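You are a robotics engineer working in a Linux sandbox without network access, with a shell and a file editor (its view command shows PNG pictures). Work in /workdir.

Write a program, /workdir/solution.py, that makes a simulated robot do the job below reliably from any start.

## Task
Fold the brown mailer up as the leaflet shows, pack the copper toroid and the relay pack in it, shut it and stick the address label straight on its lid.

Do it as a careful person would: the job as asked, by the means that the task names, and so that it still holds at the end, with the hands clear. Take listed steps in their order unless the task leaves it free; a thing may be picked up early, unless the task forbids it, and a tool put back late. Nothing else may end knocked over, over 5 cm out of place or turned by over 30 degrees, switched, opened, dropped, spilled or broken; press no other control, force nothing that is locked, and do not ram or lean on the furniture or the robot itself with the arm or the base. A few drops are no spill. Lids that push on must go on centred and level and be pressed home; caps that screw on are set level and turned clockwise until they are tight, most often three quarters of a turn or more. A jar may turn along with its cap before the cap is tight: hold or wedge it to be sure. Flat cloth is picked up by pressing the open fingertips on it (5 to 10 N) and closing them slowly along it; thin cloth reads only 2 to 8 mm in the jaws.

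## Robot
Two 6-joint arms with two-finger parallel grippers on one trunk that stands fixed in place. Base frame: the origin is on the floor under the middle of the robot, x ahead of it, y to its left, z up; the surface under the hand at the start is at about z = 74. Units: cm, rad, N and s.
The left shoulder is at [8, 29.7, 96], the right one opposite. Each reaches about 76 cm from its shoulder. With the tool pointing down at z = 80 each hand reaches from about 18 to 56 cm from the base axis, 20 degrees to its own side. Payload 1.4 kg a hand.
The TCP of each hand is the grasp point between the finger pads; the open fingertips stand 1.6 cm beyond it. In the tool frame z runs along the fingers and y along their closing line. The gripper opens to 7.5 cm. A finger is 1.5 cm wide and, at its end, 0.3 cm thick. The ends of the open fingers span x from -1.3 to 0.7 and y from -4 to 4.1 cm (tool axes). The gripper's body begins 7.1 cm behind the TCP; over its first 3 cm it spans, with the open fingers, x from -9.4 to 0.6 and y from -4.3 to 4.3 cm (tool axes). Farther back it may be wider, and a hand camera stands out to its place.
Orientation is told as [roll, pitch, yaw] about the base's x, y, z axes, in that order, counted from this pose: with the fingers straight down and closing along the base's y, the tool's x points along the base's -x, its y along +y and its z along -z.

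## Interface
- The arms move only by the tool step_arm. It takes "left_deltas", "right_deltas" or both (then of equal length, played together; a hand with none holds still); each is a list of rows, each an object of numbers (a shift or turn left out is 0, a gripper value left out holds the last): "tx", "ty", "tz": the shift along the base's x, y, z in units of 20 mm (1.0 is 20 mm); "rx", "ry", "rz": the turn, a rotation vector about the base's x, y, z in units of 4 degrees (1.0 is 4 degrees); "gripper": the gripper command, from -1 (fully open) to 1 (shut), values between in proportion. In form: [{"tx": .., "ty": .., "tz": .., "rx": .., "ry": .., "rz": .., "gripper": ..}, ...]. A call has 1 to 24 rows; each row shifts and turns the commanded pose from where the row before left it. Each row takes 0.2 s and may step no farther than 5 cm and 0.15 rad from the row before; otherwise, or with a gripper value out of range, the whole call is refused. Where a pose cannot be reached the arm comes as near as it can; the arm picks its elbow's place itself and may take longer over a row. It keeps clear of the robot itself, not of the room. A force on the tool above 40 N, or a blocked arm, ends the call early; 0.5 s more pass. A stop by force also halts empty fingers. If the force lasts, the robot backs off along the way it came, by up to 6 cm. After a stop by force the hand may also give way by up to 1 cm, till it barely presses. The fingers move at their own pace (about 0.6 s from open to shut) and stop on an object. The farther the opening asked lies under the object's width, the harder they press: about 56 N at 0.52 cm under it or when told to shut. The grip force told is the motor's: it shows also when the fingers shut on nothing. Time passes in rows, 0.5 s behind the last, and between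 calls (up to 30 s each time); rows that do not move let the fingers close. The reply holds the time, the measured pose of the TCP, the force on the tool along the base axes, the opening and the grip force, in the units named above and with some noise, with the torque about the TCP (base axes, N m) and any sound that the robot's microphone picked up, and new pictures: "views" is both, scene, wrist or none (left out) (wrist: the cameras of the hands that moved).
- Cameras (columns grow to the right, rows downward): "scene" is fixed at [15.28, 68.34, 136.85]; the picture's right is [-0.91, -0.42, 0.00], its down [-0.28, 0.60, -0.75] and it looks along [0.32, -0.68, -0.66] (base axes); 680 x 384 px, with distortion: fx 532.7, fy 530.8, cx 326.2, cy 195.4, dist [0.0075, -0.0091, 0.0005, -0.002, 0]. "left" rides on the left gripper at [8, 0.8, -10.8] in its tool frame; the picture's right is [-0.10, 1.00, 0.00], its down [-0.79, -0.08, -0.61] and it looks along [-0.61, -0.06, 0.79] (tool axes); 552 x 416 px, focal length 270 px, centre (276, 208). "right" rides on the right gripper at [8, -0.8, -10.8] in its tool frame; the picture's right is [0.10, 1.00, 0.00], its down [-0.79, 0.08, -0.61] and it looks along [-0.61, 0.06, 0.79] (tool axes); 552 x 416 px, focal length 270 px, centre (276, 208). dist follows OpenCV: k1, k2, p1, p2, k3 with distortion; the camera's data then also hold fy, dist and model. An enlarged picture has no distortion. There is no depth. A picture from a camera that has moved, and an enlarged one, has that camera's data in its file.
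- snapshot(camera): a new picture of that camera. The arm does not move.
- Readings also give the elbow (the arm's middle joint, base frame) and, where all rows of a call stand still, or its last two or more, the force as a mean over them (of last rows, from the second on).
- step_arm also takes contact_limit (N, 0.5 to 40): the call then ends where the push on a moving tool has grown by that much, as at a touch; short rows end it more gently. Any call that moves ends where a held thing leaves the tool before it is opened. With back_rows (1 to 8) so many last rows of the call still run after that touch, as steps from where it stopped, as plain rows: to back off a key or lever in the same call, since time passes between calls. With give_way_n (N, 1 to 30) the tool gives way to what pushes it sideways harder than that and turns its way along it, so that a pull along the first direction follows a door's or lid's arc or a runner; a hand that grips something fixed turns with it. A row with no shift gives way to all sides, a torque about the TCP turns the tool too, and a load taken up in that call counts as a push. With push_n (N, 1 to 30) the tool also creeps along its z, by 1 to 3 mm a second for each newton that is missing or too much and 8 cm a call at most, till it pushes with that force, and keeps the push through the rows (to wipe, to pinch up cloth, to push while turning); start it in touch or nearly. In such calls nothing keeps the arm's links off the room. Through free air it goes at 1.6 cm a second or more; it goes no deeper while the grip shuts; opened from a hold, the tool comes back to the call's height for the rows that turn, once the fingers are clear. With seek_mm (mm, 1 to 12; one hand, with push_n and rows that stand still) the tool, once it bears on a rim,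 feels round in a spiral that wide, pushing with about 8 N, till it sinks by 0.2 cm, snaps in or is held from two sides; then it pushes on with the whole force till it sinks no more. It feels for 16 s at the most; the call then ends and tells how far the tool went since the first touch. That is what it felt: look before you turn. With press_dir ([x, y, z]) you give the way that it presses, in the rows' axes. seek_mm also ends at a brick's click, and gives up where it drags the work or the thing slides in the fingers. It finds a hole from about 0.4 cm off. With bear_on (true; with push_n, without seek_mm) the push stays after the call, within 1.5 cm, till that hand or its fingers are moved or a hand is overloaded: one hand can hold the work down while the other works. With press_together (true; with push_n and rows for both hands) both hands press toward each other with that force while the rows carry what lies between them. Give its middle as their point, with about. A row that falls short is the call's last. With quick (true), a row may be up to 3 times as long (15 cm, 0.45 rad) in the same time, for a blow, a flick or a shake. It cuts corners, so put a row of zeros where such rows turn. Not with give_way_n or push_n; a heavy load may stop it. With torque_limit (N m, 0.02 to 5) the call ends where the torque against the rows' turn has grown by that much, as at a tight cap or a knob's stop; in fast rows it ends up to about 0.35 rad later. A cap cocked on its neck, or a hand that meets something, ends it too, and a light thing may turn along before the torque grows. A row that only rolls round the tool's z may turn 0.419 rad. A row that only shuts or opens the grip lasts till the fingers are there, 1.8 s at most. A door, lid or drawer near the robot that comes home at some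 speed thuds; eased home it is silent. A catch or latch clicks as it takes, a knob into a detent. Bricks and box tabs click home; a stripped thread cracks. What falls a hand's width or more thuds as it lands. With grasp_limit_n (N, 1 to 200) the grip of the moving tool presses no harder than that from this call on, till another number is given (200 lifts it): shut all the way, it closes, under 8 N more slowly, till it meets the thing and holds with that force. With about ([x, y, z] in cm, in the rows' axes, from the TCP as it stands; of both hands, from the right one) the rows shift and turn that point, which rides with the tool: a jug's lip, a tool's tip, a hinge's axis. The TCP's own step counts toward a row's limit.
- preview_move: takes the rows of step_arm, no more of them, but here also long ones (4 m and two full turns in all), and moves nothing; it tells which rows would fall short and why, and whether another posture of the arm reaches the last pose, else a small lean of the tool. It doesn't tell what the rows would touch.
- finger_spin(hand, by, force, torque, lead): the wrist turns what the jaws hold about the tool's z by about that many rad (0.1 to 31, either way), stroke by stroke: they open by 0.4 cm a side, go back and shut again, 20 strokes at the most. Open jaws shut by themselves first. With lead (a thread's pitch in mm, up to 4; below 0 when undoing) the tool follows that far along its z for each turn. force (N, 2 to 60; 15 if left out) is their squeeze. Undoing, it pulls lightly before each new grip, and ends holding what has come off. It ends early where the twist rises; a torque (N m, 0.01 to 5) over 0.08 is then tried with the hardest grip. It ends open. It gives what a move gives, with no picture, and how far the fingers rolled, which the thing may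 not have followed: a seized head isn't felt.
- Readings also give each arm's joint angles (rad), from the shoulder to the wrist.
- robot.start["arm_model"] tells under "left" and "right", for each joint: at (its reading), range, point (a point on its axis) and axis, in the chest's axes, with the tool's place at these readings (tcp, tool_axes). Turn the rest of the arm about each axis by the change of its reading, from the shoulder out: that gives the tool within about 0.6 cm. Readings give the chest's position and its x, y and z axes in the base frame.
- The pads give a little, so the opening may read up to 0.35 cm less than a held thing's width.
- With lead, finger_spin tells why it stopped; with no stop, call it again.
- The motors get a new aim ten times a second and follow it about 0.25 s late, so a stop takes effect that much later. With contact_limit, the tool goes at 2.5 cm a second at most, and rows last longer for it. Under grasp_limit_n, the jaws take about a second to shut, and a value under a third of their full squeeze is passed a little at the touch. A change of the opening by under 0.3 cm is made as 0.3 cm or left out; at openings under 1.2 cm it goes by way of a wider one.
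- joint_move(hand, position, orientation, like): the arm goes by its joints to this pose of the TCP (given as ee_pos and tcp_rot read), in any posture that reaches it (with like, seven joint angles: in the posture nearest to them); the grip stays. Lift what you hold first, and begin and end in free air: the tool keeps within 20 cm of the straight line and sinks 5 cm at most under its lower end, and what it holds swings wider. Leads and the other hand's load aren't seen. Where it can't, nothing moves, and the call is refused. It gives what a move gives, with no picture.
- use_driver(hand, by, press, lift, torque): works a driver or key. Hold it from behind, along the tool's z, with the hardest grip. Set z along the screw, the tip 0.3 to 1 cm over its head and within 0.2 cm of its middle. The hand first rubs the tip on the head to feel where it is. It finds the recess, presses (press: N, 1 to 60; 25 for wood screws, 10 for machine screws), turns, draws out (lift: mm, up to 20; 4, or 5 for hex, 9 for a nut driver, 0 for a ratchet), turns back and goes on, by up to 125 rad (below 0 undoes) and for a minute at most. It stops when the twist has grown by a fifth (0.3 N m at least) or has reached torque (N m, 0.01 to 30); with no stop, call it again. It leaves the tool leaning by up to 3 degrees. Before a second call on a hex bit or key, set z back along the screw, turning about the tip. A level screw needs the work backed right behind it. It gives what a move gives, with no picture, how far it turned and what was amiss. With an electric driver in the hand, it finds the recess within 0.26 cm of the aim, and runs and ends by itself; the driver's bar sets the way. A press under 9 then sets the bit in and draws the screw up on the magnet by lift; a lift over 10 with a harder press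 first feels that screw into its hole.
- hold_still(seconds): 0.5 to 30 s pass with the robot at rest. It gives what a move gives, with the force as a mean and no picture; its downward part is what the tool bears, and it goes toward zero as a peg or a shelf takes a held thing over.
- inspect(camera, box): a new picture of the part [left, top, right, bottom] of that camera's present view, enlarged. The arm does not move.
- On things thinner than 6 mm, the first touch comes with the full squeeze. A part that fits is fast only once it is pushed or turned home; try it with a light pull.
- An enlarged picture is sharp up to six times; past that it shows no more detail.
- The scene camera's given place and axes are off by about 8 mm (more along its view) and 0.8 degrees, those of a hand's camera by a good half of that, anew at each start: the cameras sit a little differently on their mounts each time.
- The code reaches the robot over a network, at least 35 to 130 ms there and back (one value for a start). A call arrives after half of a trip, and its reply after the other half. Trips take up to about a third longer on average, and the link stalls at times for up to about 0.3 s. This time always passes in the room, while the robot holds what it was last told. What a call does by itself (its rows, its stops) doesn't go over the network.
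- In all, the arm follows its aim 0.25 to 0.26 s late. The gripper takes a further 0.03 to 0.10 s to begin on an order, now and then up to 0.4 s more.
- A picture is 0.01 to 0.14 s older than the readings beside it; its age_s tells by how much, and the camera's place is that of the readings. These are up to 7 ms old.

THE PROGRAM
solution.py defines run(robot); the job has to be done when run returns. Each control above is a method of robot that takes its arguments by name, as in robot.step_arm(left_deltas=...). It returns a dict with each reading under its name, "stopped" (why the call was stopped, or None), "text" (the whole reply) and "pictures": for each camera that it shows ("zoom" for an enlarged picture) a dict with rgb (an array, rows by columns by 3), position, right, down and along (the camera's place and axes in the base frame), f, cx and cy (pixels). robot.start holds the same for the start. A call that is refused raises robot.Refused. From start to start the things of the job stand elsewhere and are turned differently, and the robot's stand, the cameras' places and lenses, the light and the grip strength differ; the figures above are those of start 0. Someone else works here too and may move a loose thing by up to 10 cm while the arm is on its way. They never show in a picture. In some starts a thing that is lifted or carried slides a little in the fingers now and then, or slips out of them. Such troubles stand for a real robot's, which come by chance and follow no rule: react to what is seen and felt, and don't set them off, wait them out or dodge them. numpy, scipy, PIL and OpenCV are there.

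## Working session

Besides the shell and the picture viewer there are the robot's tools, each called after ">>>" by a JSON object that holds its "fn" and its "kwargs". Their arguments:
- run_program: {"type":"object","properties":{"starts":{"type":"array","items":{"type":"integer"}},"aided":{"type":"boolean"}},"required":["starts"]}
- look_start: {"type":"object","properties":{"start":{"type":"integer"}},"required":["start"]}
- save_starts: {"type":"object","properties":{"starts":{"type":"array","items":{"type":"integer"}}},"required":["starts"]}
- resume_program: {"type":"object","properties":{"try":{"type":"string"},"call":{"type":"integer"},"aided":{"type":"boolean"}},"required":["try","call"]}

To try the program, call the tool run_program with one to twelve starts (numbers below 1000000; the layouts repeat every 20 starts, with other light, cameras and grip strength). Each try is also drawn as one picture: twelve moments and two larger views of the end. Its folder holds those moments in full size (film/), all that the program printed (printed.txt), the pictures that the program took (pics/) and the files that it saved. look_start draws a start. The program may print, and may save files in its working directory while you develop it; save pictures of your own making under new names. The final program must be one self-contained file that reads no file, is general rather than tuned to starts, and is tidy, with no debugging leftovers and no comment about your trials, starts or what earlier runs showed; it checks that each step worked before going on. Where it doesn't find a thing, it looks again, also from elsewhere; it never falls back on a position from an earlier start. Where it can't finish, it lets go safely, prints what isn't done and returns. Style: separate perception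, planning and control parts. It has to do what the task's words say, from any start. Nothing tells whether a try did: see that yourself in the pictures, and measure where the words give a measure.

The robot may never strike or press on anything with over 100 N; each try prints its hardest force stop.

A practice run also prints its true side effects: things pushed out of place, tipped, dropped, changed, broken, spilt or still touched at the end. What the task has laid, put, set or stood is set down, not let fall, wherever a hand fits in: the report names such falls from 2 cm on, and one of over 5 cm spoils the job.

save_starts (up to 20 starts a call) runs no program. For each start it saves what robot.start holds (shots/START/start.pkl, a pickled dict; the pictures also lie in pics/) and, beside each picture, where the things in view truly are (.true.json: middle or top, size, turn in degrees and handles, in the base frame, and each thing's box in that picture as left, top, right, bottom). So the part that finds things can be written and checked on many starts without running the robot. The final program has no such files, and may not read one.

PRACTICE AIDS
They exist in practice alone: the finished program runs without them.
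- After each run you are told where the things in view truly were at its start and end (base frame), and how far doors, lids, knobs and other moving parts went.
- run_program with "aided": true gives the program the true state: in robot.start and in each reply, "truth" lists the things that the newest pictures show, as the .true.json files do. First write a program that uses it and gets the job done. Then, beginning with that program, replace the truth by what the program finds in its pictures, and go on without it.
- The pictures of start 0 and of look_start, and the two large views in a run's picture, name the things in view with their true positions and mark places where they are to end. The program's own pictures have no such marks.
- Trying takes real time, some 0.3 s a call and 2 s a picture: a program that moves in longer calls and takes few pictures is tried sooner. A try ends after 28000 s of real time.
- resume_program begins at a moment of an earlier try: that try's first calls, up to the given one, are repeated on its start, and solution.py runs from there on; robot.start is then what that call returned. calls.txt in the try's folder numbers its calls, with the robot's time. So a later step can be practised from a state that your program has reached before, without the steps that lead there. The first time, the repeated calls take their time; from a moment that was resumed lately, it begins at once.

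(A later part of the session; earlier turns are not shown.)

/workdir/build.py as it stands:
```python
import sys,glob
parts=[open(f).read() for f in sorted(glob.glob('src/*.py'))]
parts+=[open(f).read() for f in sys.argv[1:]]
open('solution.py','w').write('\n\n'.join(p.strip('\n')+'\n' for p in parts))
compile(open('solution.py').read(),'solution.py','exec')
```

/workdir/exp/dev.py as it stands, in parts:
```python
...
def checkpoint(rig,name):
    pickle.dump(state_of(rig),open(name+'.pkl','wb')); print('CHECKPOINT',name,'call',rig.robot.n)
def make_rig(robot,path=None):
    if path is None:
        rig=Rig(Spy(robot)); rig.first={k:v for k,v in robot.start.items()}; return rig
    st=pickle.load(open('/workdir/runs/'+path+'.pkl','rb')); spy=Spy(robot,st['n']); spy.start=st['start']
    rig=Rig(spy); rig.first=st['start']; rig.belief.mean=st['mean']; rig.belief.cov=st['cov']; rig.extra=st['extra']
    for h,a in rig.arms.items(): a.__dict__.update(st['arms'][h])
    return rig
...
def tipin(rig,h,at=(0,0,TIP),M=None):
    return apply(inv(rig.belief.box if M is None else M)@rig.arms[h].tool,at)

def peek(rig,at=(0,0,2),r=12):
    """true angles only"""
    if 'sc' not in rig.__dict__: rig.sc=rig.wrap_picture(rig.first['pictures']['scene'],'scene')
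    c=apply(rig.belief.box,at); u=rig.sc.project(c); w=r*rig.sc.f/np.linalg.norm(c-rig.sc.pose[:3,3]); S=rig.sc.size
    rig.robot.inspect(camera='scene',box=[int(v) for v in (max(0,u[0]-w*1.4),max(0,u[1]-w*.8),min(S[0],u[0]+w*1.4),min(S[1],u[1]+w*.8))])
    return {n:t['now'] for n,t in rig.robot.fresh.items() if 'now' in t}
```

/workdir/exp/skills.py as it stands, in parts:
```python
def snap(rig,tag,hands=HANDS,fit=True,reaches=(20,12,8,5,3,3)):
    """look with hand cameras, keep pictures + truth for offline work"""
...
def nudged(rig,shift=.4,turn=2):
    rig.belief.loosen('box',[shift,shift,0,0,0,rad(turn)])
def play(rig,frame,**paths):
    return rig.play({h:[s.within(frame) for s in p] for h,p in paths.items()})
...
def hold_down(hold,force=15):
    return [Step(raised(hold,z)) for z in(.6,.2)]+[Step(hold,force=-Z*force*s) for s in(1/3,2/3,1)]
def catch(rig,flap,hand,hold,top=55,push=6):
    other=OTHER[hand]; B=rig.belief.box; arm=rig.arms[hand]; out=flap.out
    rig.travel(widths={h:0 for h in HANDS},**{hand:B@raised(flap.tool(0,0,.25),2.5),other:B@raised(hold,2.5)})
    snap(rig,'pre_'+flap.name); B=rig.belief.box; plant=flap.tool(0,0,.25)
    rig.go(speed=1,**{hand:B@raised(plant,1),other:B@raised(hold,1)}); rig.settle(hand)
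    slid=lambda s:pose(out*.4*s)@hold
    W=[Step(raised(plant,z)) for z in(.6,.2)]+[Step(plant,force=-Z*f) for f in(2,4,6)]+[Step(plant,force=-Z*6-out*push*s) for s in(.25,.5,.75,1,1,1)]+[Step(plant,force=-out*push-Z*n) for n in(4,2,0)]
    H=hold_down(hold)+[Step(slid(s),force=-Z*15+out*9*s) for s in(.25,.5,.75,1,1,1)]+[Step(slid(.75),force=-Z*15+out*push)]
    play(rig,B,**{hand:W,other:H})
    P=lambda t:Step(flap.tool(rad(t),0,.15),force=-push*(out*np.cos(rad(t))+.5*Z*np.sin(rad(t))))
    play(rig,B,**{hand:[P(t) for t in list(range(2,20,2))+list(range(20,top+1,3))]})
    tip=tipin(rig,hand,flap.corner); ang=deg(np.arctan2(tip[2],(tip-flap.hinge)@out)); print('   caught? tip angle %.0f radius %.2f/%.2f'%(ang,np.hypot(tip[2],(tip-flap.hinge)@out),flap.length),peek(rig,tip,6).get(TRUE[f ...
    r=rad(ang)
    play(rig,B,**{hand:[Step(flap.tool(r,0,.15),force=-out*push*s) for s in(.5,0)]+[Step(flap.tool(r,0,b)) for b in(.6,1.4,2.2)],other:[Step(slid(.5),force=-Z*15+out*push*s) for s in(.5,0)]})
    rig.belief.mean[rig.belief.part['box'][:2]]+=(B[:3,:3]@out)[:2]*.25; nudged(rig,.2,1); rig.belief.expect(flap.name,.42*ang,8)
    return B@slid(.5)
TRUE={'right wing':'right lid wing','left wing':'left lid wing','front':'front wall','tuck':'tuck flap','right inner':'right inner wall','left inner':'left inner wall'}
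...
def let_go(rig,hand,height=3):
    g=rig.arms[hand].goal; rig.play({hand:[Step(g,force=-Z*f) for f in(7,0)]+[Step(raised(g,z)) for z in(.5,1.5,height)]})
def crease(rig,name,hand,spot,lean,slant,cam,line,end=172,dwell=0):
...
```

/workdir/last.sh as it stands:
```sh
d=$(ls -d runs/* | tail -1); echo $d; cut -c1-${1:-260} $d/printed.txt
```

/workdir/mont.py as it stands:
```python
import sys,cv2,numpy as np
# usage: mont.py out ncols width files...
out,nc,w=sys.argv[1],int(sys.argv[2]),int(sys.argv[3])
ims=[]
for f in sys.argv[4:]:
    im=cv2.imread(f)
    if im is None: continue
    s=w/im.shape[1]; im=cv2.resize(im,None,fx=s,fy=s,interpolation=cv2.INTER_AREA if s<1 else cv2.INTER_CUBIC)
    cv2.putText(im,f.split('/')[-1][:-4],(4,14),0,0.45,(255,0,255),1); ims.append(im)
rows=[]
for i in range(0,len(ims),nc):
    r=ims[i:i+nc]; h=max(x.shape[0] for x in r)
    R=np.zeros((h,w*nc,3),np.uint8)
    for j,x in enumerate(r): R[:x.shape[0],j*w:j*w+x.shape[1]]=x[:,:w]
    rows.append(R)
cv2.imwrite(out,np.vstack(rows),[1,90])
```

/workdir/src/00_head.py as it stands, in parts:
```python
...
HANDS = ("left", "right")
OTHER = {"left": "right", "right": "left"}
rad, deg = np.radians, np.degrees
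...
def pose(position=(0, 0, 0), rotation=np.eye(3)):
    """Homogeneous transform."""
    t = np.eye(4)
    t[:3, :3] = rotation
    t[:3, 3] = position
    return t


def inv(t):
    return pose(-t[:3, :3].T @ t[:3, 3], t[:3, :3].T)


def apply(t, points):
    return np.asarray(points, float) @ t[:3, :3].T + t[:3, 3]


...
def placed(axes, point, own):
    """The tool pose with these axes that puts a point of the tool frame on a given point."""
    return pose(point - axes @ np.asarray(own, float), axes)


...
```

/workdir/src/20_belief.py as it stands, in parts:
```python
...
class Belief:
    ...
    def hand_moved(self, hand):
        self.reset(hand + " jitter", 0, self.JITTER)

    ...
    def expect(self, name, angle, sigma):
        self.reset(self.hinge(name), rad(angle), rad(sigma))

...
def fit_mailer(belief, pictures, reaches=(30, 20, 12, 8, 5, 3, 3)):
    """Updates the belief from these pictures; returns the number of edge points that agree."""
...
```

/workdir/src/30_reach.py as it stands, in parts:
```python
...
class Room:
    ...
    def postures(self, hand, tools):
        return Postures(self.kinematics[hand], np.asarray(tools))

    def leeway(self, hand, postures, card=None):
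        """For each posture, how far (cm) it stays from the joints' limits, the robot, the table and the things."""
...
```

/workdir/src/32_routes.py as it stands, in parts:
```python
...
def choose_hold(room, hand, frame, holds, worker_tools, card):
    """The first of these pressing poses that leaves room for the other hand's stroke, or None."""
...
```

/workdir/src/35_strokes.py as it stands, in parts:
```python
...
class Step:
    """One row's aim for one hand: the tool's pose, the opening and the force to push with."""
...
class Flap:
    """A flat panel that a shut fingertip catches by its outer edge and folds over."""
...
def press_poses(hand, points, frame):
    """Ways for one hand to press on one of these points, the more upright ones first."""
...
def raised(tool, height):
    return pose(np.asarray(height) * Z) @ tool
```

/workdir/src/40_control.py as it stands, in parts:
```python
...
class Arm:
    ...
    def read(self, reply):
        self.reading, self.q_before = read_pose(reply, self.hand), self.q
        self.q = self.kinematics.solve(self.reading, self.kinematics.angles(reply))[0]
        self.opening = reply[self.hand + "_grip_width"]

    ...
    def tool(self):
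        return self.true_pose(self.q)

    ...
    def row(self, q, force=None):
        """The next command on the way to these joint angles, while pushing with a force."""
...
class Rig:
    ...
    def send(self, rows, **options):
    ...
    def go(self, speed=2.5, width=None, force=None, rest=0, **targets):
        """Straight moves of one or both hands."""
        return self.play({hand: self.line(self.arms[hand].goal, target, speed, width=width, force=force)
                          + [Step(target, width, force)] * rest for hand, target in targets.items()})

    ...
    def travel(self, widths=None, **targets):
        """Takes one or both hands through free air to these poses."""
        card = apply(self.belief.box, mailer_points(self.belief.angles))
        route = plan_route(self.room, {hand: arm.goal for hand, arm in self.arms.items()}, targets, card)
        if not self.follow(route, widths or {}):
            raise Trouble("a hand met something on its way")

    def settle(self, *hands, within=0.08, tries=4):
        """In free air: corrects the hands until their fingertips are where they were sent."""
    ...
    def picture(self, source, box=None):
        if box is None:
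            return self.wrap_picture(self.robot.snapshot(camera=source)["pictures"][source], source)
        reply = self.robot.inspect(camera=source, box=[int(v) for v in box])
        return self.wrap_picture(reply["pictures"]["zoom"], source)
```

```bash
cd /workdir; python3 mont.py v/a.jpg 4 400 $(ls -d runs/* | tail -1)/z_*.png
```

```text
(no output)
```

View /workdir/v/a.jpg

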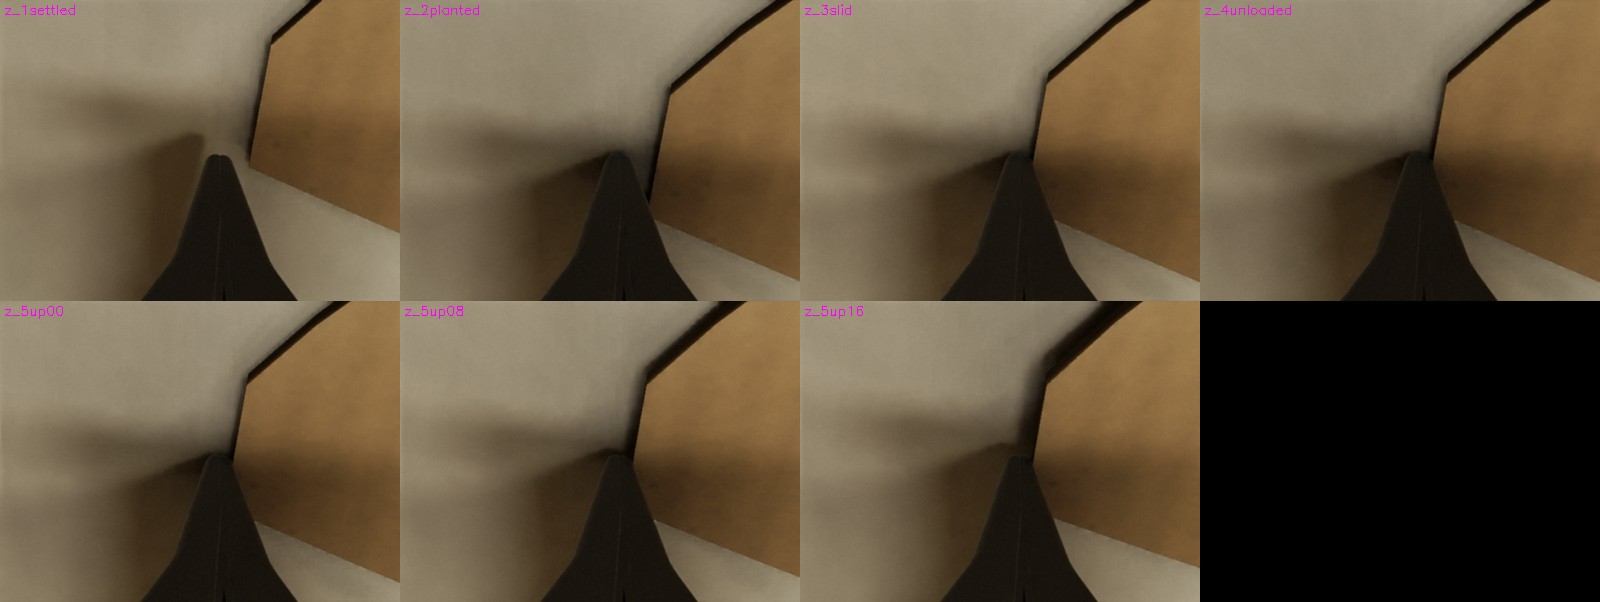

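```bash
cd /workdir
python3 - <<'E'
p='/workdir/exp/skills.py'; s=open(p).read()
a=s.index("    W=[Step(raised(plant,z))"); b=s.index("    r=rad(ang)")
s=s[:a]+'''    play(rig,B,**{hand:[Step(raised(plant,z)) for z in(.6,.2)]+[Step(plant,force=-Z*f) for f in(3,6,9)],other:hold_down(hold)})
    play(rig,B,**{other:[Step(slid(s),force=-Z*15+out*9*s) for s in(.25,.5,.75,1,1)]})
    play(rig,B,**{hand:[Step(plant,force=-Z*9-out*push*s) for s in(.25,.5,.75,1,1)]})
    play(rig,B,**{hand:[Step(plant,force=-out*push-Z*n) for n in(6,4,2,0)],other:[Step(slid(.75),force=-Z*15+out*push)]})
    t0=0; lag=0
    for t1 in (16,32,top):
        P=lambda t,l:Step(raised(flap.tool(rad(t),0,.15),l),force=-push*(out*np.cos(rad(t))+.5*Z*np.sin(rad(t))))
        ts=np.linspace(t0,t1,7)[1:]; l0=lag
        if t0: lag=np.clip(lag+flap.length*np.sin(rad(t0))-tip[2],-.3,1.6)
        play(rig,B,**{hand:[P(t,l0+(lag-l0)*(i+1)/6) for i,t in enumerate(ts)]}); t0=t1
        tip=tipin(rig,hand,flap.corner,B); ang=deg(np.arcsin(np.clip(tip[2]/flap.length,0,1))); print('   lift %d: tip angle %.0f radius %.2f/%.2f lag %.2f'%(t1,ang,np.hypot(tip[2],(tip-flap.hinge)@out),flap.length,lag),peek(rig,tip,6).get(TRUE[flap.name]))
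'''+s[b:]
open(p,'w').write(s)
E
cat > exp/e20.py <<'E'
def run(robot):
    rig=make_rig(robot,'030_start14/dragged')
    crease(rig,'right wing','right',(12.44,15.4),-6,10,-Y,[(-9,15.4),(-5,15.4)]); checkpoint(rig,'rw')
    crease(rig,'left wing','left',(-12.44,15.4),-6,25,-Y,[(4,15.4),(2,15.4)]); checkpoint(rig,'lw')
    crease(rig,'tuck','right',(3.5,24.02),-22,0,-Y,[(2,v) for v in(-8,-2,4)],178,10); checkpoint(rig,'tuck')
E
python3 build.py exp/dev.py exp/skills.py exp/e20.py
```

```text
(no output)
```

>>> {"fn": "resume_program", "kwargs": {"try": "030_start14", "call": 36, "aided": true}}

```text
start 14: the program crashed; ended at 86 s after 21 calls; force stops 0; side effects: order left dust is still touched; picture: runs/032_start14/film.png
truly, at the start (base frame, cm): brown mailer middle [38.2, 2.4, 74.1], turned -85.0 degrees; copper toroid middle [48.5, 26.3, 74.8], turned 20.0 degrees; brown mailer inside top [38.6, 2.4, 74.3], turned -85.0 degrees; relay pack middle [32.5, 27.2, 74.8], turned -124.0 degrees; address label middle [57.9, -29.0, 81.6], turned -109.0 degrees; brown mailer left wall top middle [36.9, 17.1, 74.1], turned to -0.0 degrees (shut 90.0, open 0.0); brown mailer left inner wall middle [36.7, 20.1, 74.1], turned to -0.0 degrees (shut 90.0, open 0.0); brown mailer left outer wall middle [37.2, 14.0, 74.1], turned to -0.0 degrees (shut 90.0, open 0.0); brown mailer right front ear middle [32.0, -8.7, 74.1], turned to -0.0 degrees (shut 90.0, open 0.0); brown mailer left front ear middle [30.2, 12.1, 74.1], turned to -0.0 degrees (shut 90.0, open 0.0); brown mailer front wall middle [31.0, 1.7, 74.1], turned to 0.0 degrees (shut 90.0, open 0.0); brown mailer left back ear middle [44.5, 13.4, 74.1], turned to 0.0 degrees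 (shut 90.0, open 0.0); brown mailer right outer wall middle [39.3, -9.2, 74.1], turned to -0.0 degrees (shut 90.0, open 0.0); brown mailer right wall top middle [39.5, -12.4, 74.1], turned to -0.0 degrees (shut 90.0, open 0.0); brown mailer right inner wall middle [39.8, -15.4, 74.1], turned to -0.0 degrees (shut 90.0, open 0.0); brown mailer left lid wing middle [51.8, 13.3, 74.1], turned to 0.0 degrees (shut 90.0, open 0.0)
truly, at the end (base frame, cm): brown mailer middle [34.2, -1.4, 74.2], turned -96.0 degrees; copper toroid middle [48.5, 26.3, 74.8], turned 20.0 degrees; brown mailer inside top [34.6, -1.5, 74.3], turned -96.0 degrees; relay pack middle [32.5, 27.2, 74.8], turned -124.0 degrees; address label middle [57.9, -29.0, 81.6], turned -109.0 degrees; brown mailer left lid wing middle [49.7, 6.6, 74.1], turned to 0.0 degrees (shut 90.0, open 0.0); brown mailer right lid wing middle [47.6, -12.7, 74.2], turned to 1.0 degrees (shut 90.0, open 0.0); brown mailer left back ear middle [42.5, 8.2, 74.2], turned to 1.2 degrees (shut 90.0, open 0.0); brown mailer lid middle [48.7, -3.0, 74.1], turned to 0.2 degrees (shut 90.0, open 0.0); brown mailer right back ear middle [40.2, -12.6, 74.2], turned to 0.0 degrees (shut 90.0, open 0.0); brown mailer tuck flap middle [55.4, -3.8, 74.2], turned to 0.4 degrees (shut 90.0, open 0.0); brown mailer back wall middle [41.5, -2.2, 74.2], turned to -0.3 degrees (shut 90.0, open 0.0); brown mailer left outer wall middle [35.5, 10.2, 74.2], turned to 0.5 degrees (shut 90.0, open 0.0); brown mailer right outer wall middle [32.9, -13.0, 74.2], turned to -0.0 degrees (shut 90.0, open 0.0); brown mailer left wall top middle [35.8, 13.3, 74.2], turned to 0.2 degrees (shut 90.0, open 0.0); brown mailer right wall top middle [32.6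, -16.1, 74.2], turned to 0.1 degrees (shut 90.0, open 0.0)
truly, parts that move: brown mailer left wall top turns from 90 (shut) to 0 (open) degrees: -0 at the start, -0 to 0.2 on the way, 0.2 at the end; brown mailer left inner wall turns from 90 (shut) to 0 (open) degrees: -0 at the start, -0 to -0 on the way, 0 at the end; brown mailer left outer wall turns from 90 (shut) to 0 (open) degrees: -0 at the start, -0 to 1.3 on the way, 0.5 at the end; brown mailer right front ear turns from 90 (shut) to 0 (open) degrees: -0 at the start, -0 to 0.1 on the way, 0.1 at the end; brown mailer left front ear turns from 90 (shut) to 0 (open) degrees: -0 at the start, -0 to -0 on the way, 0 at the end; brown mailer front wall turns from 90 (shut) to 0 (open) degrees: 0 at the start, 0 to 0 on the way, 0 at the end; brown mailer left back ear turns from 90 (shut) to 0 (open) degrees: 0 at the start, 0 to 1.4 on the way, 1.2 at the end; brown mailer right outer wall turns from 90 (shut) to 0 (open) degrees: -0 at the start, -0 to -0 on the way, -0 at the end
hold [-8.83 16.    0.37] up [-0.22 -0.28  0.94] cam [ 0.17 -0.96 -0.24] leeway [7.32 5.78 3.58 2.68]
1 pre_right wing n 146 box 34.19 -1.21 -95.6 true [34.3, -1.1, 74.2] -96.0 0  t 67.7
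   lift 16: tip angle 8 radius 4.77/4.74 lag 0.00 7.2
   lift 32: tip angle 21 radius 4.91/4.74 lag 0.67 14.5
   lift 55: tip angle 60 radius 4.25/4.74 lag 1.45 1.0
2 caught_right wing n 145 box 34.01 -1.48 -96.2 true [34.2, -1.4, 74.2] -96.0 0 left back ear=1/0 right wing=1/1 t 85.5
3 caught [34.2, -1.4, 74.2] -96.0 0 lbe=1 rlw=1
Traceback (most recent call last):
  File "solution.py", line 1092, in run
    crease(rig,'right wing','right',(12.44,15.4),-6,10,-Y,[(-9,15.4),(-5,15.4)]); checkpoint(rig,'rw')
    ~~~~~~^^^^^^^^^^^^^^^^^^^^^^^^^^^^^^^^^^^^^^^^^^^^^^^^^^^^^^^^^^^^^^^^^^^^^^
  File "solution.py", line 1086, in crease
    if rig.belief.angles[name]<rad(10): raise Trouble('not caught')
                                        ^^^^^^^^^^^^^^^^^^^^^^^^^^^
<run_path>.Trouble: not caught
```

```bash
cd /workdir && cat > exp/e22.py <<'E'
def run(robot):
    rig=make_rig(robot,'030_start14/dragged'); hand,other='right','left'
    for trial,(lean,slant,push) in enumerate([(-6,10,6),(-2,10,3),(-12,10,9),(-6,20,6)]):
        flap=Flap('right wing',(12.44,15.4),rad(lean),rad(slant),-Y); B=rig.belief.box; out=flap.out
        T=B@np.array([flap.tool(rad(a),d) for a,d in((0,0),(60,0))])
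        hold=choose_hold(rig.room,other,B,press_poses(other,[(-5,15.4)],B),T,None)
        rig.travel(widths={h:0 for h in HANDS},**{hand:B@raised(flap.tool(0,0,.25),2.5),other:B@raised(hold,2.5)})
        snap(rig,'pre'); B=rig.belief.box; plant=flap.tool(0,0,.25)
        def rep(tag,pic=False):
            tip=tipin(rig,hand,flap.corner,B); a=peek(rig,tip,6).get('right lid wing',-9); print(trial,tag,'W',tip,'ang',a,'tipz-edgez %.2f'%(tip[2]-4.74*np.sin(rad(a))),'t',rig.reply['time'])
            if pic:
                p=rig.picture(hand,[246,150,306,195]); cv2.imwrite('z%d_%s.png'%(trial,tag),p.rgb[...,::-1])
            return a
        rig.go(speed=1,**{hand:B@raised(plant,1),other:B@raised(hold,1)}); rig.settle(hand)
        slid=lambda s:pose(out*.4*s)@hold
        play(rig,B,**{hand:[Step(raised(plant,z)) for z in(.6,.2)]+[Step(plant,force=-Z*f) for f in(3,6,9)],other:hold_down(hold)}); rep('1planted',1)
        play(rig,B,**{other:[Step(slid(s),force=-Z*15+out*9*s) for s in(.25,.5,.75,1,1)]}); rep('2slid',1)
        play(rig,B,**{hand:[Step(plant,force=-Z*9-out*push*s) for s in(.25,.5,.75,1,1)]})
        play(rig,B,**{hand:[Step(plant,force=-out*push-Z*n) for n in(6,4,2,0)],other:[Step(slid(.75),force=-Z*15+out*push)]}); rep('3unl',1)
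        P=lambda z:Step(raised(plant,z),force=-push*out)
        z=0
        for k in range(8):
            play(rig,B,right=[P(z+.15),P(z+.3)]); z+=.3
            if rep('4up%.1f'%z)>6: break
        for k in range(5):
            rig.robot.hold_still(seconds=3); rig.send({hand:[rig.arms[hand].row(rig.arms[hand].aim,B[:3,:3]@(-push*out))]})
            if rep('5hold%d'%k,k==0)<1: break
        play(rig,B,right=[Step(raised(plant,z),force=-push*out*s) for s in(.5,0)]+[Step(raised(flap.tool(0,0,1),2))]); let_go(rig,other); nudged(rig)
E
python3 build.py exp/dev.py exp/skills.py exp/e22.py
```

```text
(no output)
```

>>> {"fn": "resume_program", "kwargs": {"try": "030_start14", "call": 36, "aided": true}}

```text
start 14: the program ran to its end; ended at 219 s after 169 calls; force stops 0; side effects: none; picture: runs/033_start14/film.png
truly, at the start (base frame, cm): brown mailer middle [38.2, 2.4, 74.1], turned -85.0 degrees; copper toroid middle [48.5, 26.3, 74.8], turned 20.0 degrees; brown mailer inside top [38.6, 2.4, 74.3], turned -85.0 degrees; relay pack middle [32.5, 27.2, 74.8], turned -124.0 degrees; address label middle [57.9, -29.0, 81.6], turned -109.0 degrees; brown mailer left wall top middle [36.9, 17.1, 74.1], turned to -0.0 degrees (shut 90.0, open 0.0); brown mailer left inner wall middle [36.7, 20.1, 74.1], turned to -0.0 degrees (shut 90.0, open 0.0); brown mailer left outer wall middle [37.2, 14.0, 74.1], turned to -0.0 degrees (shut 90.0, open 0.0); brown mailer right front ear middle [32.0, -8.7, 74.1], turned to -0.0 degrees (shut 90.0, open 0.0); brown mailer left front ear middle [30.2, 12.1, 74.1], turned to -0.0 degrees (shut 90.0, open 0.0); brown mailer front wall middle [31.0, 1.7, 74.1], turned to 0.0 degrees (shut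 90.0, open 0.0); brown mailer left back ear middle [44.5, 13.4, 74.1], turned to 0.0 degrees (shut 90.0, open 0.0); brown mailer right outer wall middle [39.3, -9.2, 74.1], turned to -0.0 degrees (shut 90.0, open 0.0); brown mailer right wall top middle [39.5, -12.4, 74.1], turned to -0.0 degrees (shut 90.0, open 0.0); brown mailer right inner wall middle [39.8, -15.4, 74.1], turned to -0.0 degrees (shut 90.0, open 0.0); brown mailer left lid wing middle [51.8, 13.3, 74.1], turned to 0.0 degrees (shut 90.0, open 0.0)
truly, at the end (base frame, cm): brown mailer middle [33.6, -3.4, 74.2], turned -98.0 degrees; copper toroid middle [48.5, 26.3, 74.8], turned 20.0 degrees; brown mailer inside top [34.0, -3.5, 74.3], turned -98.0 degrees; relay pack middle [32.5, 27.2, 74.8], turned -124.0 degrees; address label middle [57.9, -29.0, 81.6], turned -109.0 degrees; brown mailer right lid wing middle [46.6, -15.1, 74.2], turned to 0.0 degrees (shut 90.0, open 0.0); brown mailer left lid wing middle [49.3, 4.1, 74.2], turned to 0.6 degrees (shut 90.0, open 0.0); brown mailer lid middle [48.0, -5.5, 74.2], turned to 0.0 degrees (shut 90.0, open 0.0); brown mailer tuck flap middle [54.7, -6.4, 74.2], turned to 0.5 degrees (shut 90.0, open 0.0); brown mailer right back ear middle [39.2, -14.8, 74.2], turned to 0.1 degrees (shut 90.0, open 0.0); brown mailer back wall middle [40.9, -4.5, 74.2], turned to -0.1 degrees (shut 90.0, open 0.0); brown mailer left back ear middle [42.2, 5.9, 74.2], turned to 0.4 degrees (shut 90.0, open 0.0); brown mailer right outer wall middle [31.9, -14.9, 74.2], turned to 0.1 degrees (shut 90.0, open 0.0); brown mailer right wall top middle [31.5, -18.0, 74.2], turned to 0.1 degrees (shut 90.0, open 0.0); brown mailer right inner wall middle [31.1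, -21.1, 74.2], turned to -0.0 degrees (shut 90.0, open 0.0); brown mailer left outer wall middle [35.2, 8.1, 74.2], turned to 0.0 degrees (shut 90.0, open 0.0)
truly, parts that move: brown mailer left wall top turns from 90 (shut) to 0 (open) degrees: -0 at the start, -0 to 0.2 on the way, 0.2 at the end; brown mailer left inner wall turns from 90 (shut) to 0 (open) degrees: -0 at the start, -0 to -0 on the way, -0 at the end; brown mailer left outer wall turns from 90 (shut) to 0 (open) degrees: -0 at the start, -0 to 0.1 on the way, 0 at the end; brown mailer right front ear turns from 90 (shut) to 0 (open) degrees: -0 at the start, -0 to 0.1 on the way, 0.1 at the end; brown mailer left front ear turns from 90 (shut) to 0 (open) degrees: -0 at the start, -0 to -0 on the way, 0 at the end; brown mailer front wall turns from 90 (shut) to 0 (open) degrees: 0 at the start, 0 to 0 on the way, 0 at the end; brown mailer left back ear turns from 90 (shut) to 0 (open) degrees: 0 at the start, 0 to 0.4 on the way, 0.4 at the end; brown mailer right outer wall turns from 90 (shut) to 0 (open) degrees: -0 at the start, -0 to 0.1 on the way, 0.1 at the end
33  1.16] ang 12.6 tipz-edgez 0.12 t 103.9
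0 5hold4 W [ 9.84 15.08  1.25] ang 0.0 tipz-edgez 1.25 t 108.3
2 pre n 168 box 34.19 -1.44 -96.1 true [34.3, -1.4, 74.2] -96.0 0  t 112.0
1 1planted W [12.9  15.28 -0.11] ang 0.1 tipz-edgez -0.12 t 118.8
1 2slid W [12.92 15.28 -0.12] ang 0.4 tipz-edgez -0.16 t 120.6
1 3unl W [12.62 15.31  0.01] ang 0.4 tipz-edgez -0.03 t 123.7
1 4up0.3 W [12.57 15.22  0.1 ] ang 1.1 tipz-edgez 0.01 t 124.9
1 4up0.6 W [12.49 15.18  0.13] ang 1.3 tipz-edgez 0.02 t 125.9
1 4up0.9 W [12.48 15.18  0.29] ang 3.3 tipz-edgez 0.02 t 127.0
1 4up1.2 W [12.49 15.19  0.33] ang 3.6 tipz-edgez 0.03 t 128.0
1 4up1.5 W [12.45 15.18  0.53] ang 5.7 tipz-edgez 0.06 t 129.1
1 4up1.8 W [12.41 15.19  0.76] ang 9.1 tipz-edgez 0.01 t 130.1
1 5hold0 W [11.83 15.14  1.21] ang 0.3 tipz-edgez 1.19 t 134.5
3 pre n 137 box 34.03 -1.85 -96.5 true [34.2, -1.9, 74.2] -96.0 0  t 139.7
2 1planted W [12.65 15.2  -0.13] ang 0.3 tipz-edgez -0.15 t 147.0
2 2slid W [12.66 15.2  -0.14] ang 0.4 tipz-edgez -0.17 t 148.7
2 3unl W [12.34 15.16  0.09] ang 1.5 tipz-edgez -0.03 t 151.8
2 4up0.3 W [12.22 15.11  0.12] ang 1.6 tipz-edgez -0.01 t 153.0
2 4up0.6 W [12.22 15.12  0.13] ang 1.8 tipz-edgez -0.02 t 154.0
2 4up0.9 W [12.18 15.13  0.25] ang 3.7 tipz-edgez -0.05 t 155.1
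2 4up1.2 W [12.2  15.11  0.34] ang 4.1 tipz-edgez 0.01 t 156.1
2 4up1.5 W [12.16 15.13  0.68] ang 8.4 tipz-edgez -0.01 t 157.2
2 5hold0 W [12.11 15.14  0.78] ang 9.4 tipz-edgez 0.01 t 161.6
2 5hold1 W [12.1  15.14  0.89] ang 11.0 tipz-edgez -0.01 t 166.1
2 5hold2 W [12.1  15.13  0.97] ang 12.1 tipz-edgez -0.02 t 170.5
2 5hold3 W [12.06 15.13  1.05] ang 13.1 tipz-edgez -0.02 t 174.9
2 5hold4 W [12.04 15.17  1.14] ang 14.1 tipz-edgez -0.01 t 179.3
4 pre n 133 box 33.53 -2.98 -98.0 true [33.6, -3.0, 74.2] -98.0 0  t 184.2
3 1planted W [12.84 14.88 -0.09] ang 0.2 tipz-edgez -0.11 t 189.5
3 2slid W [12.85 14.88 -0.1 ] ang 0.4 tipz-edgez -0.13 t 191.2
3 3unl W [12.55 14.99 -0.01] ang 0.5 tipz-edgez -0.05 t 194.4
3 4up0.3 W [12.53 14.9   0.03] ang 0.8 tipz-edgez -0.04 t 195.6
3 4up0.6 W [12.46 14.86  0.2 ] ang 2.6 tipz-edgez -0.02 t 196.6
3 4up0.9 W [12.41 14.89  0.44] ang 5.9 tipz-edgez -0.05 t 197.7
3 4up1.2 W [12.35 14.88  0.89] ang 11.2 tipz-edgez -0.03 t 198.7
3 5hold0 W [12.33 14.87  0.95] ang 12.2 tipz-edgez -0.05 t 203.1
3 5hold1 W [12.29 14.9   1.06] ang 12.8 tipz-edgez 0.01 t 207.6
3 5hold2 W [12.28 14.98  1.11] ang 12.8 tipz-edgez 0.06 t 212.2
3 5hold3 W [ 9.78 15.76  1.78] ang 0.0 tipz-edgez 1.78 t 216.6
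```

```bash
cd /workdir; python3 mont.py v/a.jpg 4 300 $(ls -d runs/* | tail -1)/z[0-2]_*.png
```

```text
(no output)
```

View /workdir/v/a.jpg

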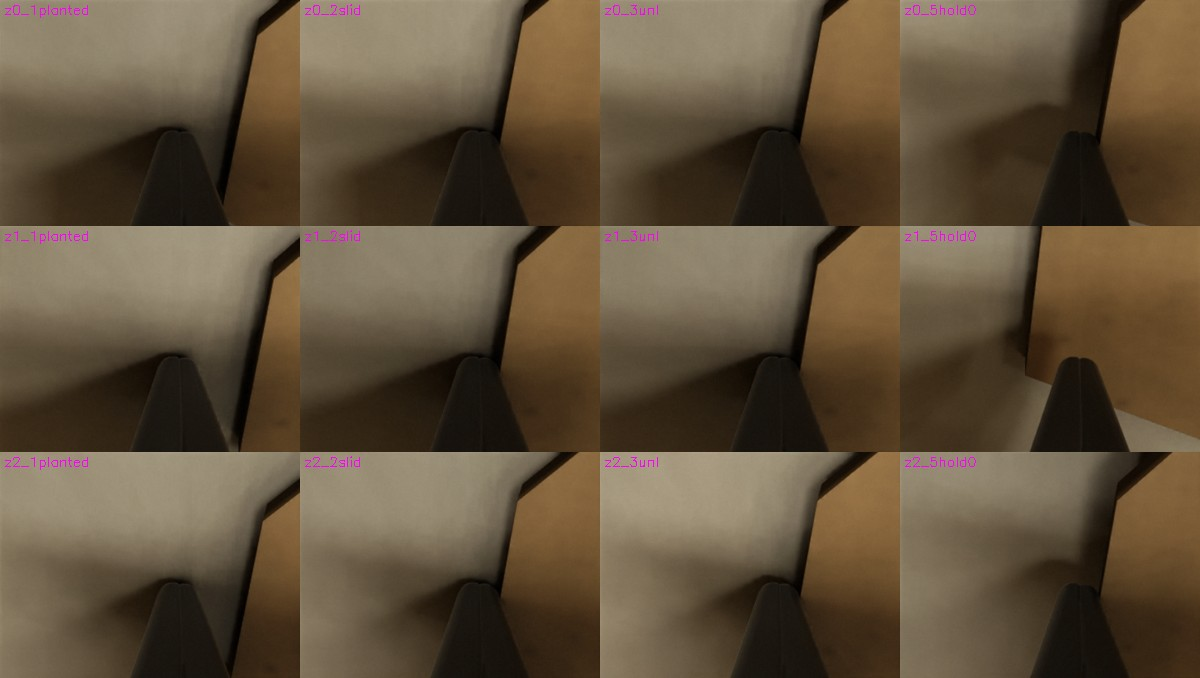

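```bash
cd /workdir
python3 - <<'E'
p='/workdir/exp/skills.py'; s=open(p).read()
s=s.replace("top=55,push=6","top=55,push=10").replace("t0=0; lag=0\n    for t1 in (16,32,top):","t0=0; lag=0\n    for t1 in (25,top):")
s=s.replace("        if t0: lag=np.clip(lag+flap.length*np.sin(rad(t0))-tip[2],-.3,1.6)","        lag=np.clip(lag+.8*(flap.length*np.sin(rad(t0))-tip[2]),-.3,1.6) if t0 else .9")
s=s.replace("force=-push*(out*np.cos(rad(t))+.5*Z*np.sin(rad(t))))\n        ts","force=-push*np.interp(t,[20,55],[1,.6])*(out*np.cos(rad(t))+.7*Z*np.sin(rad(t))))\n        ts")
s=s.replace("other:[Step(slid(.75),force=-Z*15+out*push)]})\n    t0","})\n    t0").replace("play(rig,B,**{hand:[Step(plant,force=-Z*9-out*push*s) for s in(.25,.5,.75,1,1)]})","play(rig,B,**{hand:[Step(plant,force=-Z*9-out*push*s) for s in(.25,.5,.75,1,1)]})")
s=s.replace("[Step(flap.tool(r,0,.15),force=-out*push*s) for s in(.5,0)]+[Step(flap.tool(r,0,b)) for b in(.6,1.4,2.2)]","[Step(flap.tool(r,0,.15),force=-out*push*s) for s in(.2,0)]+[Step(flap.tool(r,0,b)) for b in(.6,1.4,2.2,2.8)]")
open(p,'w').write(s)
E
python3 build.py exp/dev.py exp/skills.py exp/e20.py
```

```text
(no output)
```

>>> {"fn": "resume_program", "kwargs": {"try": "030_start14", "call": 36, "aided": true}}

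```text
start 14: the program crashed; ended at 85 s after 20 calls; force stops 0; side effects: order left dust is still touched; picture: runs/034_start14/film.png
truly, at the start (base frame, cm): brown mailer middle [38.2, 2.4, 74.1], turned -85.0 degrees; copper toroid middle [48.5, 26.3, 74.8], turned 20.0 degrees; brown mailer inside top [38.6, 2.4, 74.3], turned -85.0 degrees; relay pack middle [32.5, 27.2, 74.8], turned -124.0 degrees; address label middle [57.9, -29.0, 81.6], turned -109.0 degrees; brown mailer left wall top middle [36.9, 17.1, 74.1], turned to -0.0 degrees (shut 90.0, open 0.0); brown mailer left inner wall middle [36.7, 20.1, 74.1], turned to -0.0 degrees (shut 90.0, open 0.0); brown mailer left outer wall middle [37.2, 14.0, 74.1], turned to -0.0 degrees (shut 90.0, open 0.0); brown mailer right front ear middle [32.0, -8.7, 74.1], turned to -0.0 degrees (shut 90.0, open 0.0); brown mailer left front ear middle [30.2, 12.1, 74.1], turned to -0.0 degrees (shut 90.0, open 0.0); brown mailer front wall middle [31.0, 1.7, 74.1], turned to 0.0 degrees (shut 90.0, open 0.0); brown mailer left back ear middle [44.5, 13.4, 74.1], turned to 0.0 degrees (shut 90.0, open 0.0); brown mailer right outer wall middle [39.3, -9.2, 74.1], turned to -0.0 degrees (shut 90.0, open 0.0); brown mailer right wall top middle [39.5, -12.4, 74.1], turned to -0.0 degrees (shut 90.0, open 0.0); brown mailer right inner wall middle [39.8, -15.4, 74.1], turned to -0.0 degrees (shut 90.0, open 0.0); brown mailer left lid wing middle [51.8, 13.3, 74.1], turned to 0.0 degrees (shut 90.0, open 0.0)
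truly, at the end (base frame, cm): brown mailer middle [33.3, -2.6, 74.2], turned -99.0 degrees; copper toroid middle [48.5, 26.3, 74.8], turned 20.0 degrees; brown mailer inside top [33.7, -2.6, 74.3], turned -99.0 degrees; relay pack middle [32.5, 27.2, 74.8], turned -124.0 degrees; address label middle [57.9, -29.0, 81.6], turned -109.0 degrees; brown mailer left lid wing middle [49.2, 4.6, 74.1], turned to 0.0 degrees (shut 90.0, open 0.0); brown mailer right lid wing middle [46.0, -14.5, 74.5], turned to 8.7 degrees (shut 90.0, open 0.0); brown mailer left back ear middle [42.1, 6.6, 74.2], turned to 0.3 degrees (shut 90.0, open 0.0); brown mailer lid middle [47.7, -4.9, 74.1], turned to 0.0 degrees (shut 90.0, open 0.0); brown mailer right back ear middle [38.7, -14.0, 74.2], turned to 0.1 degrees (shut 90.0, open 0.0); brown mailer tuck flap middle [54.4, -6.1, 74.2], turned to 0.2 degrees (shut 90.0, open 0.0); brown mailer back wall middle [40.6, -3.8, 74.2], turned to -0.0 degrees (shut 90.0, open 0.0); brown mailer left outer wall middle [35.2, 8.9, 74.2], turned to 0.1 degrees (shut 90.0, open 0.0); brown mailer left wall top middle [35.7, 12.0, 74.2], turned to 0.2 degrees (shut 90.0, open 0.0); brown mailer left inner wall middle [36.2, 15.0, 74.2], turned to -0.0 degrees (shut 90.0, open 0.0); brown mailer right outer wall middle [31.4, -14.1, 74.2], turned to -0.0 degrees (shut 90.0, open 0.0)
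truly, parts that move: brown mailer left wall top turns from 90 (shut) to 0 (open) degrees: -0 at the start, -0 to 0.2 on the way, 0.2 at the end; brown mailer left inner wall turns from 90 (shut) to 0 (open) degrees: -0 at the start, -0 to -0 on the way, -0 at the end; brown mailer left outer wall turns from 90 (shut) to 0 (open) degrees: -0 at the start, -0 to 0.1 on the way, 0.1 at the end; brown mailer right front ear turns from 90 (shut) to 0 (open) degrees: -0 at the start, -0 to 0.1 on the way, 0.1 at the end; brown mailer left front ear turns from 90 (shut) to 0 (open) degrees: -0 at the start, -0 to -0 on the way, 0 at the end; brown mailer front wall turns from 90 (shut) to 0 (open) degrees: 0 at the start, 0 to 0 on the way, 0 at the end; brown mailer left back ear turns from 90 (shut) to 0 (open) degrees: 0 at the start, 0 to 0.3 on the way, 0.3 at the end; brown mailer right outer wall turns from 90 (shut) to 0 (open) degrees: -0 at the start, -0 to -0 on the way, -0 at the end
hold [-8.83 16.    0.37] up [-0.22 -0.28  0.94] cam [ 0.17 -0.96 -0.24] leeway [7.32 5.78 3.58 2.68]
1 pre_right wing n 146 box 34.19 -1.21 -95.6 true [34.3, -1.1, 74.2] -96.0 0  t 67.7
   lift 25: tip angle 15 radius 4.53/4.74 lag 0.90 14.4
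   lift 55: tip angle 56 radius 4.04/4.74 lag 1.50 8.7
2 caught_right wing n 121 box 33.28 -2.40 -99.4 true [33.3, -2.6, 74.2] -99.0 0 right wing=8/12 t 84.7
3 caught [33.3, -2.6, 74.2] -99.0 0 rlw=8
Traceback (most recent call last):
  File "solution.py", line 1092, in run
    crease(rig,'right wing','right',(12.44,15.4),-6,10,-Y,[(-9,15.4),(-5,15.4)]); checkpoint(rig,'rw')
    ~~~~~~^^^^^^^^^^^^^^^^^^^^^^^^^^^^^^^^^^^^^^^^^^^^^^^^^^^^^^^^^^^^^^^^^^^^^^
  File "solution.py", line 1086, in crease
    if rig.belief.angles[name]<rad(10): raise Trouble('not caught')
                                        ^^^^^^^^^^^^^^^^^^^^^^^^^^^
<run_path>.Trouble: not caught
```

```bash
cd /workdir && head -18 runs/033_start14/printed.txt | tail -12; cat > exp/e23.py <<'E'
def trial(rig,name,spot,hand,line,lean,slant,push,leanf,step=6):
    other=OTHER[hand]; B=rig.belief.box; mk=lambda t:Flap(name,spot,rad(leanf(t)),rad(slant),-Y); flap=mk(0); out=flap.out
    T=B@np.array([mk(a).tool(rad(a),0) for a in(0,25,50)])
    hold=choose_hold(rig.room,other,B,press_poses(other,line,B),T,None)
    if hold is None or rig.room.leeway(hand,rig.room.postures(hand,T)).min()<.3: print(name,'infeasible'); return
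    rig.travel(widths={h:0 for h in HANDS},**{hand:B@raised(flap.tool(0,0,.25),2.5),other:B@raised(hold,2.5)})
    for h in HANDS: rig.belief.hand_moved(h)
    fit_mailer(rig.belief,[rig.picture(h) for h in HANDS]); B=rig.belief.box; plant=flap.tool(0,0,.25)
    rig.go(speed=1,**{hand:B@raised(plant,1),other:B@raised(hold,1)}); rig.settle(hand)
    slid=lambda s:pose(out*.4*s)@hold
    play(rig,B,**{hand:[Step(raised(plant,z)) for z in(.6,.2)]+[Step(plant,force=-Z*f) for f in(3,6,9)],other:hold_down(hold)})
    play(rig,B,**{other:[Step(slid(s),force=-Z*15+out*9*s) for s in(.25,.5,.75,1,1)]})
    play(rig,B,**{hand:[Step(plant,force=-Z*9-out*push*s) for s in(.25,.5,.75,1,1)]})
    play(rig,B,**{hand:[Step(plant,force=-out*push-Z*n) for n in(6,4,2,0)],other:[Step(slid(.75),force=-Z*15+out*7)]})
    def P(t):
        f=mk(t); return Step(raised(placed(f.axes,apply(flap.tool(rad(t),0,.15),flap.corner),flap.corner),min(1.1,t/8)),force=-push*(out*np.cos(rad(t))+.7*Z*np.sin(rad(t))))
    log=[]; tn=name.replace('wing','lid wing').replace('inner','inner wall'); best=0
    for t in range(0,60,step):
        play(rig,B,**{hand:[P(t+step*k/3) for k in(1,2,3)]}); tip=tipin(rig,hand,flap.corner,B); a=peek(rig,tip,6).get(tn,-9)
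        log.append('%.0f(%.2f)'%(a,tip[2]-flap.length*np.sin(rad(a))))
        if a<best-2 or (t>12 and a<2): break
        best=a
    print(name,'lean',lean,'slant',slant,'push',push,':',' '.join(log))
    g=inv(B)@rig.arms[hand].goal
    play(rig,B,**{other:[Step(slid(.5),force=-Z*15)]*2,hand:[Step(g,force=-out*push*s) for s in(.4,0)]+[Step(pose(out*k+Z*.5*k)@g) for k in(1,2,3)]}); let_go(rig,other); nudged(rig,1,3); rig.belief.expect(name,best*.4,8)
def run(robot):
    rig=make_rig(robot,'030_start14/dragged')
    trial(rig,'right wing',(12.44,15.4),'right',[(-9,15.4)],'-20',15,9,lambda t:-20)
    trial(rig,'right back ear',(12.66,6.9),'right',[(-10,6.9),(-7,6.9)],'-6-.7t',0,9,lambda t:max(-30,-6-.7*t))
    trial(rig,'left front ear',(-12.66,-6.9),'left',[(10,-6.9),(7,-6.9)],'-4->+30',0,9,lambda t:min(30,-4+2*t))
    trial(rig,'right front ear',(12.66,-6.9),'right',[(-7,-6.9)],'-8',0,9,lambda t:-8)
    trial(rig,'left back ear',(-12.66,6.9),'left',[(7,6.9)],'-12',15,9,lambda t:-12)
    trial(rig,'right inner',(20.58,2.4),'right',[(-7,2.4)],'-30',0,9,lambda t:-30)
    trial(rig,'left inner',(-20.58,2.4),'left',[(7,2.4)],'-8->+30',15,9,lambda t:min(30,-8+2*t))
E
python3 build.py exp/dev.py exp/skills.py exp/e23.py
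```

```text
0 4up0.9 W [12.25 15.32  0.16] ang 0.8 tipz-edgez 0.10 t 83.0
0 4up1.2 W [12.22 15.33  0.18] ang 1.1 tipz-edgez 0.09 t 84.0
0 4up1.5 W [12.19 15.32  0.56] ang 5.6 tipz-edgez 0.10 t 85.1
0 4up1.8 W [12.14 15.32  0.86] ang 9.2 tipz-edgez 0.10 t 86.1
0 5hold0 W [12.12 15.33  0.94] ang 10.4 tipz-edgez 0.08 t 90.5
0 5hold1 W [12.12 15.31  1.03] ang 11.5 tipz-edgez 0.08 t 95.0
0 5hold2 W [12.08 15.32  1.1 ] ang 12.5 tipz-edgez 0.07 t 99.5
0 5hold3 W [12.04 15.33  1.16] ang 12.6 tipz-edgez 0.12 t 103.9
0 5hold4 W [ 9.84 15.08  1.25] ang 0.0 tipz-edgez 1.25 t 108.3
2 pre n 168 box 34.19 -1.44 -96.1 true [34.3, -1.4, 74.2] -96.0 0  t 112.0
1 1planted W [12.9  15.28 -0.11] ang 0.1 tipz-edgez -0.12 t 118.8
1 2slid W [12.92 15.28 -0.12] ang 0.4 tipz-edgez -0.16 t 120.6
```

>>> {"fn": "resume_program", "kwargs": {"try": "030_start14", "call": 36, "aided": true}}

```text
start 14: the program crashed; ended at 75 s after 8 calls; force stops 0; side effects: order left dust is still touched; order right dust is still touched; picture: runs/035_start14/film.png
truly, at the start (base frame, cm): brown mailer middle [38.2, 2.4, 74.1], turned -85.0 degrees; copper toroid middle [48.5, 26.3, 74.8], turned 20.0 degrees; brown mailer inside top [38.6, 2.4, 74.3], turned -85.0 degrees; relay pack middle [32.5, 27.2, 74.8], turned -124.0 degrees; address label middle [57.9, -29.0, 81.6], turned -109.0 degrees; brown mailer left wall top middle [36.9, 17.1, 74.1], turned to -0.0 degrees (shut 90.0, open 0.0); brown mailer left inner wall middle [36.7, 20.1, 74.1], turned to -0.0 degrees (shut 90.0, open 0.0); brown mailer left outer wall middle [37.2, 14.0, 74.1], turned to -0.0 degrees (shut 90.0, open 0.0); brown mailer right front ear middle [32.0, -8.7, 74.1], turned to -0.0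 degrees (shut 90.0, open 0.0); brown mailer left front ear middle [30.2, 12.1, 74.1], turned to -0.0 degrees (shut 90.0, open 0.0); brown mailer front wall middle [31.0, 1.7, 74.1], turned to 0.0 degrees (shut 90.0, open 0.0); brown mailer left back ear middle [44.5, 13.4, 74.1], turned to 0.0 degrees (shut 90.0, open 0.0); brown mailer right outer wall middle [39.3, -9.2, 74.1], turned to -0.0 degrees (shut 90.0, open 0.0); brown mailer right wall top middle [39.5, -12.4, 74.1], turned to -0.0 degrees (shut 90.0, open 0.0); brown mailer right inner wall middle [39.8, -15.4, 74.1], turned to -0.0 degrees (shut 90.0, open 0.0); brown mailer left lid wing middle [51.8, 13.3, 74.1], turned to 0.0 degrees (shut 90.0, open 0.0)
truly, at the end (base frame, cm): brown mailer middle [34.3, -1.3, 74.2], turned -96.0 degrees; copper toroid middle [48.5, 26.3, 74.8], turned 20.0 degrees; brown mailer inside top [34.7, -1.4, 74.3], turned -96.0 degrees; relay pack middle [32.5, 27.2, 74.8], turned -124.0 degrees; address label middle [57.9, -29.0, 81.6], turned -109.0 degrees; brown mailer left lid wing middle [49.7, 6.8, 74.1], turned to 0.0 degrees (shut 90.0, open 0.0); brown mailer right lid wing middle [47.7, -12.5, 74.2], turned to 0.1 degrees (shut 90.0, open 0.0); brown mailer left back ear middle [42.5, 8.3, 74.2], turned to 0.1 degrees (shut 90.0, open 0.0); brown mailer right back ear middle [40.3, -12.5, 74.2], turned to 0.1 degrees (shut 90.0, open 0.0); brown mailer lid middle [48.7, -2.9, 74.1], turned to -0.0 degrees (shut 90.0, open 0.0); brown mailer tuck flap middle [55.5, -3.6, 74.2], turned to 0.3 degrees (shut 90.0, open 0.0); brown mailer back wall middle [41.6, -2.1, 74.2], turned to -0.0 degrees (shut 90.0, open 0.0); brown mailer right outer wall middle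 [33.1, -12.9, 74.2], turned to -0.0 degrees (shut 90.0, open 0.0); brown mailer left outer wall middle [35.5, 10.2, 74.1], turned to 0.0 degrees (shut 90.0, open 0.0); brown mailer right wall top middle [32.7, -16.1, 74.2], turned to 0.1 degrees (shut 90.0, open 0.0); brown mailer left wall top middle [35.8, 13.4, 74.2], turned to 0.2 degrees (shut 90.0, open 0.0)
truly, parts that move: brown mailer left wall top turns from 90 (shut) to 0 (open) degrees: -0 at the start, -0 to 0.2 on the way, 0.2 at the end; brown mailer left inner wall turns from 90 (shut) to 0 (open) degrees: -0 at the start, -0 to -0 on the way, -0 at the end; brown mailer left outer wall turns from 90 (shut) to 0 (open) degrees: -0 at the start, -0 to -0 on the way, 0 at the end; brown mailer right front ear turns from 90 (shut) to 0 (open) degrees: -0 at the start, -0 to 0.1 on the way, 0.1 at the end; brown mailer left front ear turns from 90 (shut) to 0 (open) degrees: -0 at the start, -0 to -0 on the way, 0 at the end; brown mailer front wall turns from 90 (shut) to 0 (open) degrees: 0 at the start, 0 to 0 on the way, 0 at the end; brown mailer left back ear turns from 90 (shut) to 0 (open) degrees: 0 at the start, 0 to 0.1 on the way, 0.1 at the end; brown mailer right outer wall turns from 90 (shut) to 0 (open) degrees: -0 at the start, -0 to -0 on the way, -0 at the end
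   [44] right hand out of reach, approached as far as the arm can: row 4 (row 4: the arm would meet the other arm; short by 1.6 cm and 0.052 rad)
Traceback (most recent call last):
  File "solution.py", line 1117, in run
    trial(rig,'right wing',(12.44,15.4),'right',[(-9,15.4)],'-20',15,9,lambda t:-20)
    ~~~~~^^^^^^^^^^^^^^^^^^^^^^^^^^^^^^^^^^^^^^^^^^^^^^^^^^^^^^^^^^^^^^^^^^^^^^^^^^^
  File "solution.py", line 1102, in trial
    play(rig,B,**{hand:[Step(plant,force=-Z*9-out*push*s) for s in(.25,.5,.75,1,1)]})
    ~~~~^^^^^^^^^^^^^^^^^^^^^^^^^^^^^^^^^^^^^^^^^^^^^^^^^^^^^^^^^^^^^^^^^^^^^^^^^^^^^
  File "solution.py", line 1030, in play
    return rig.play({h:[s.within(frame) for s in p] for h,p in paths.items()})
           ~~~~~~~~^^^^^^^^^^^^^^^^^^^^^^^^^^^^^^^^^^^^^^^^^^^^^^^^^^^^^^^^^^^
  File "solution.py", line 872, in play
    if not self.send(rows, **options):
           ~~~~~~~~~^^^^^^^^^^^^^^^^^
  File "solution.py", line 852, in send
    raise Trouble("a move fell short")
<run_path>.Trouble: a move fell short
```

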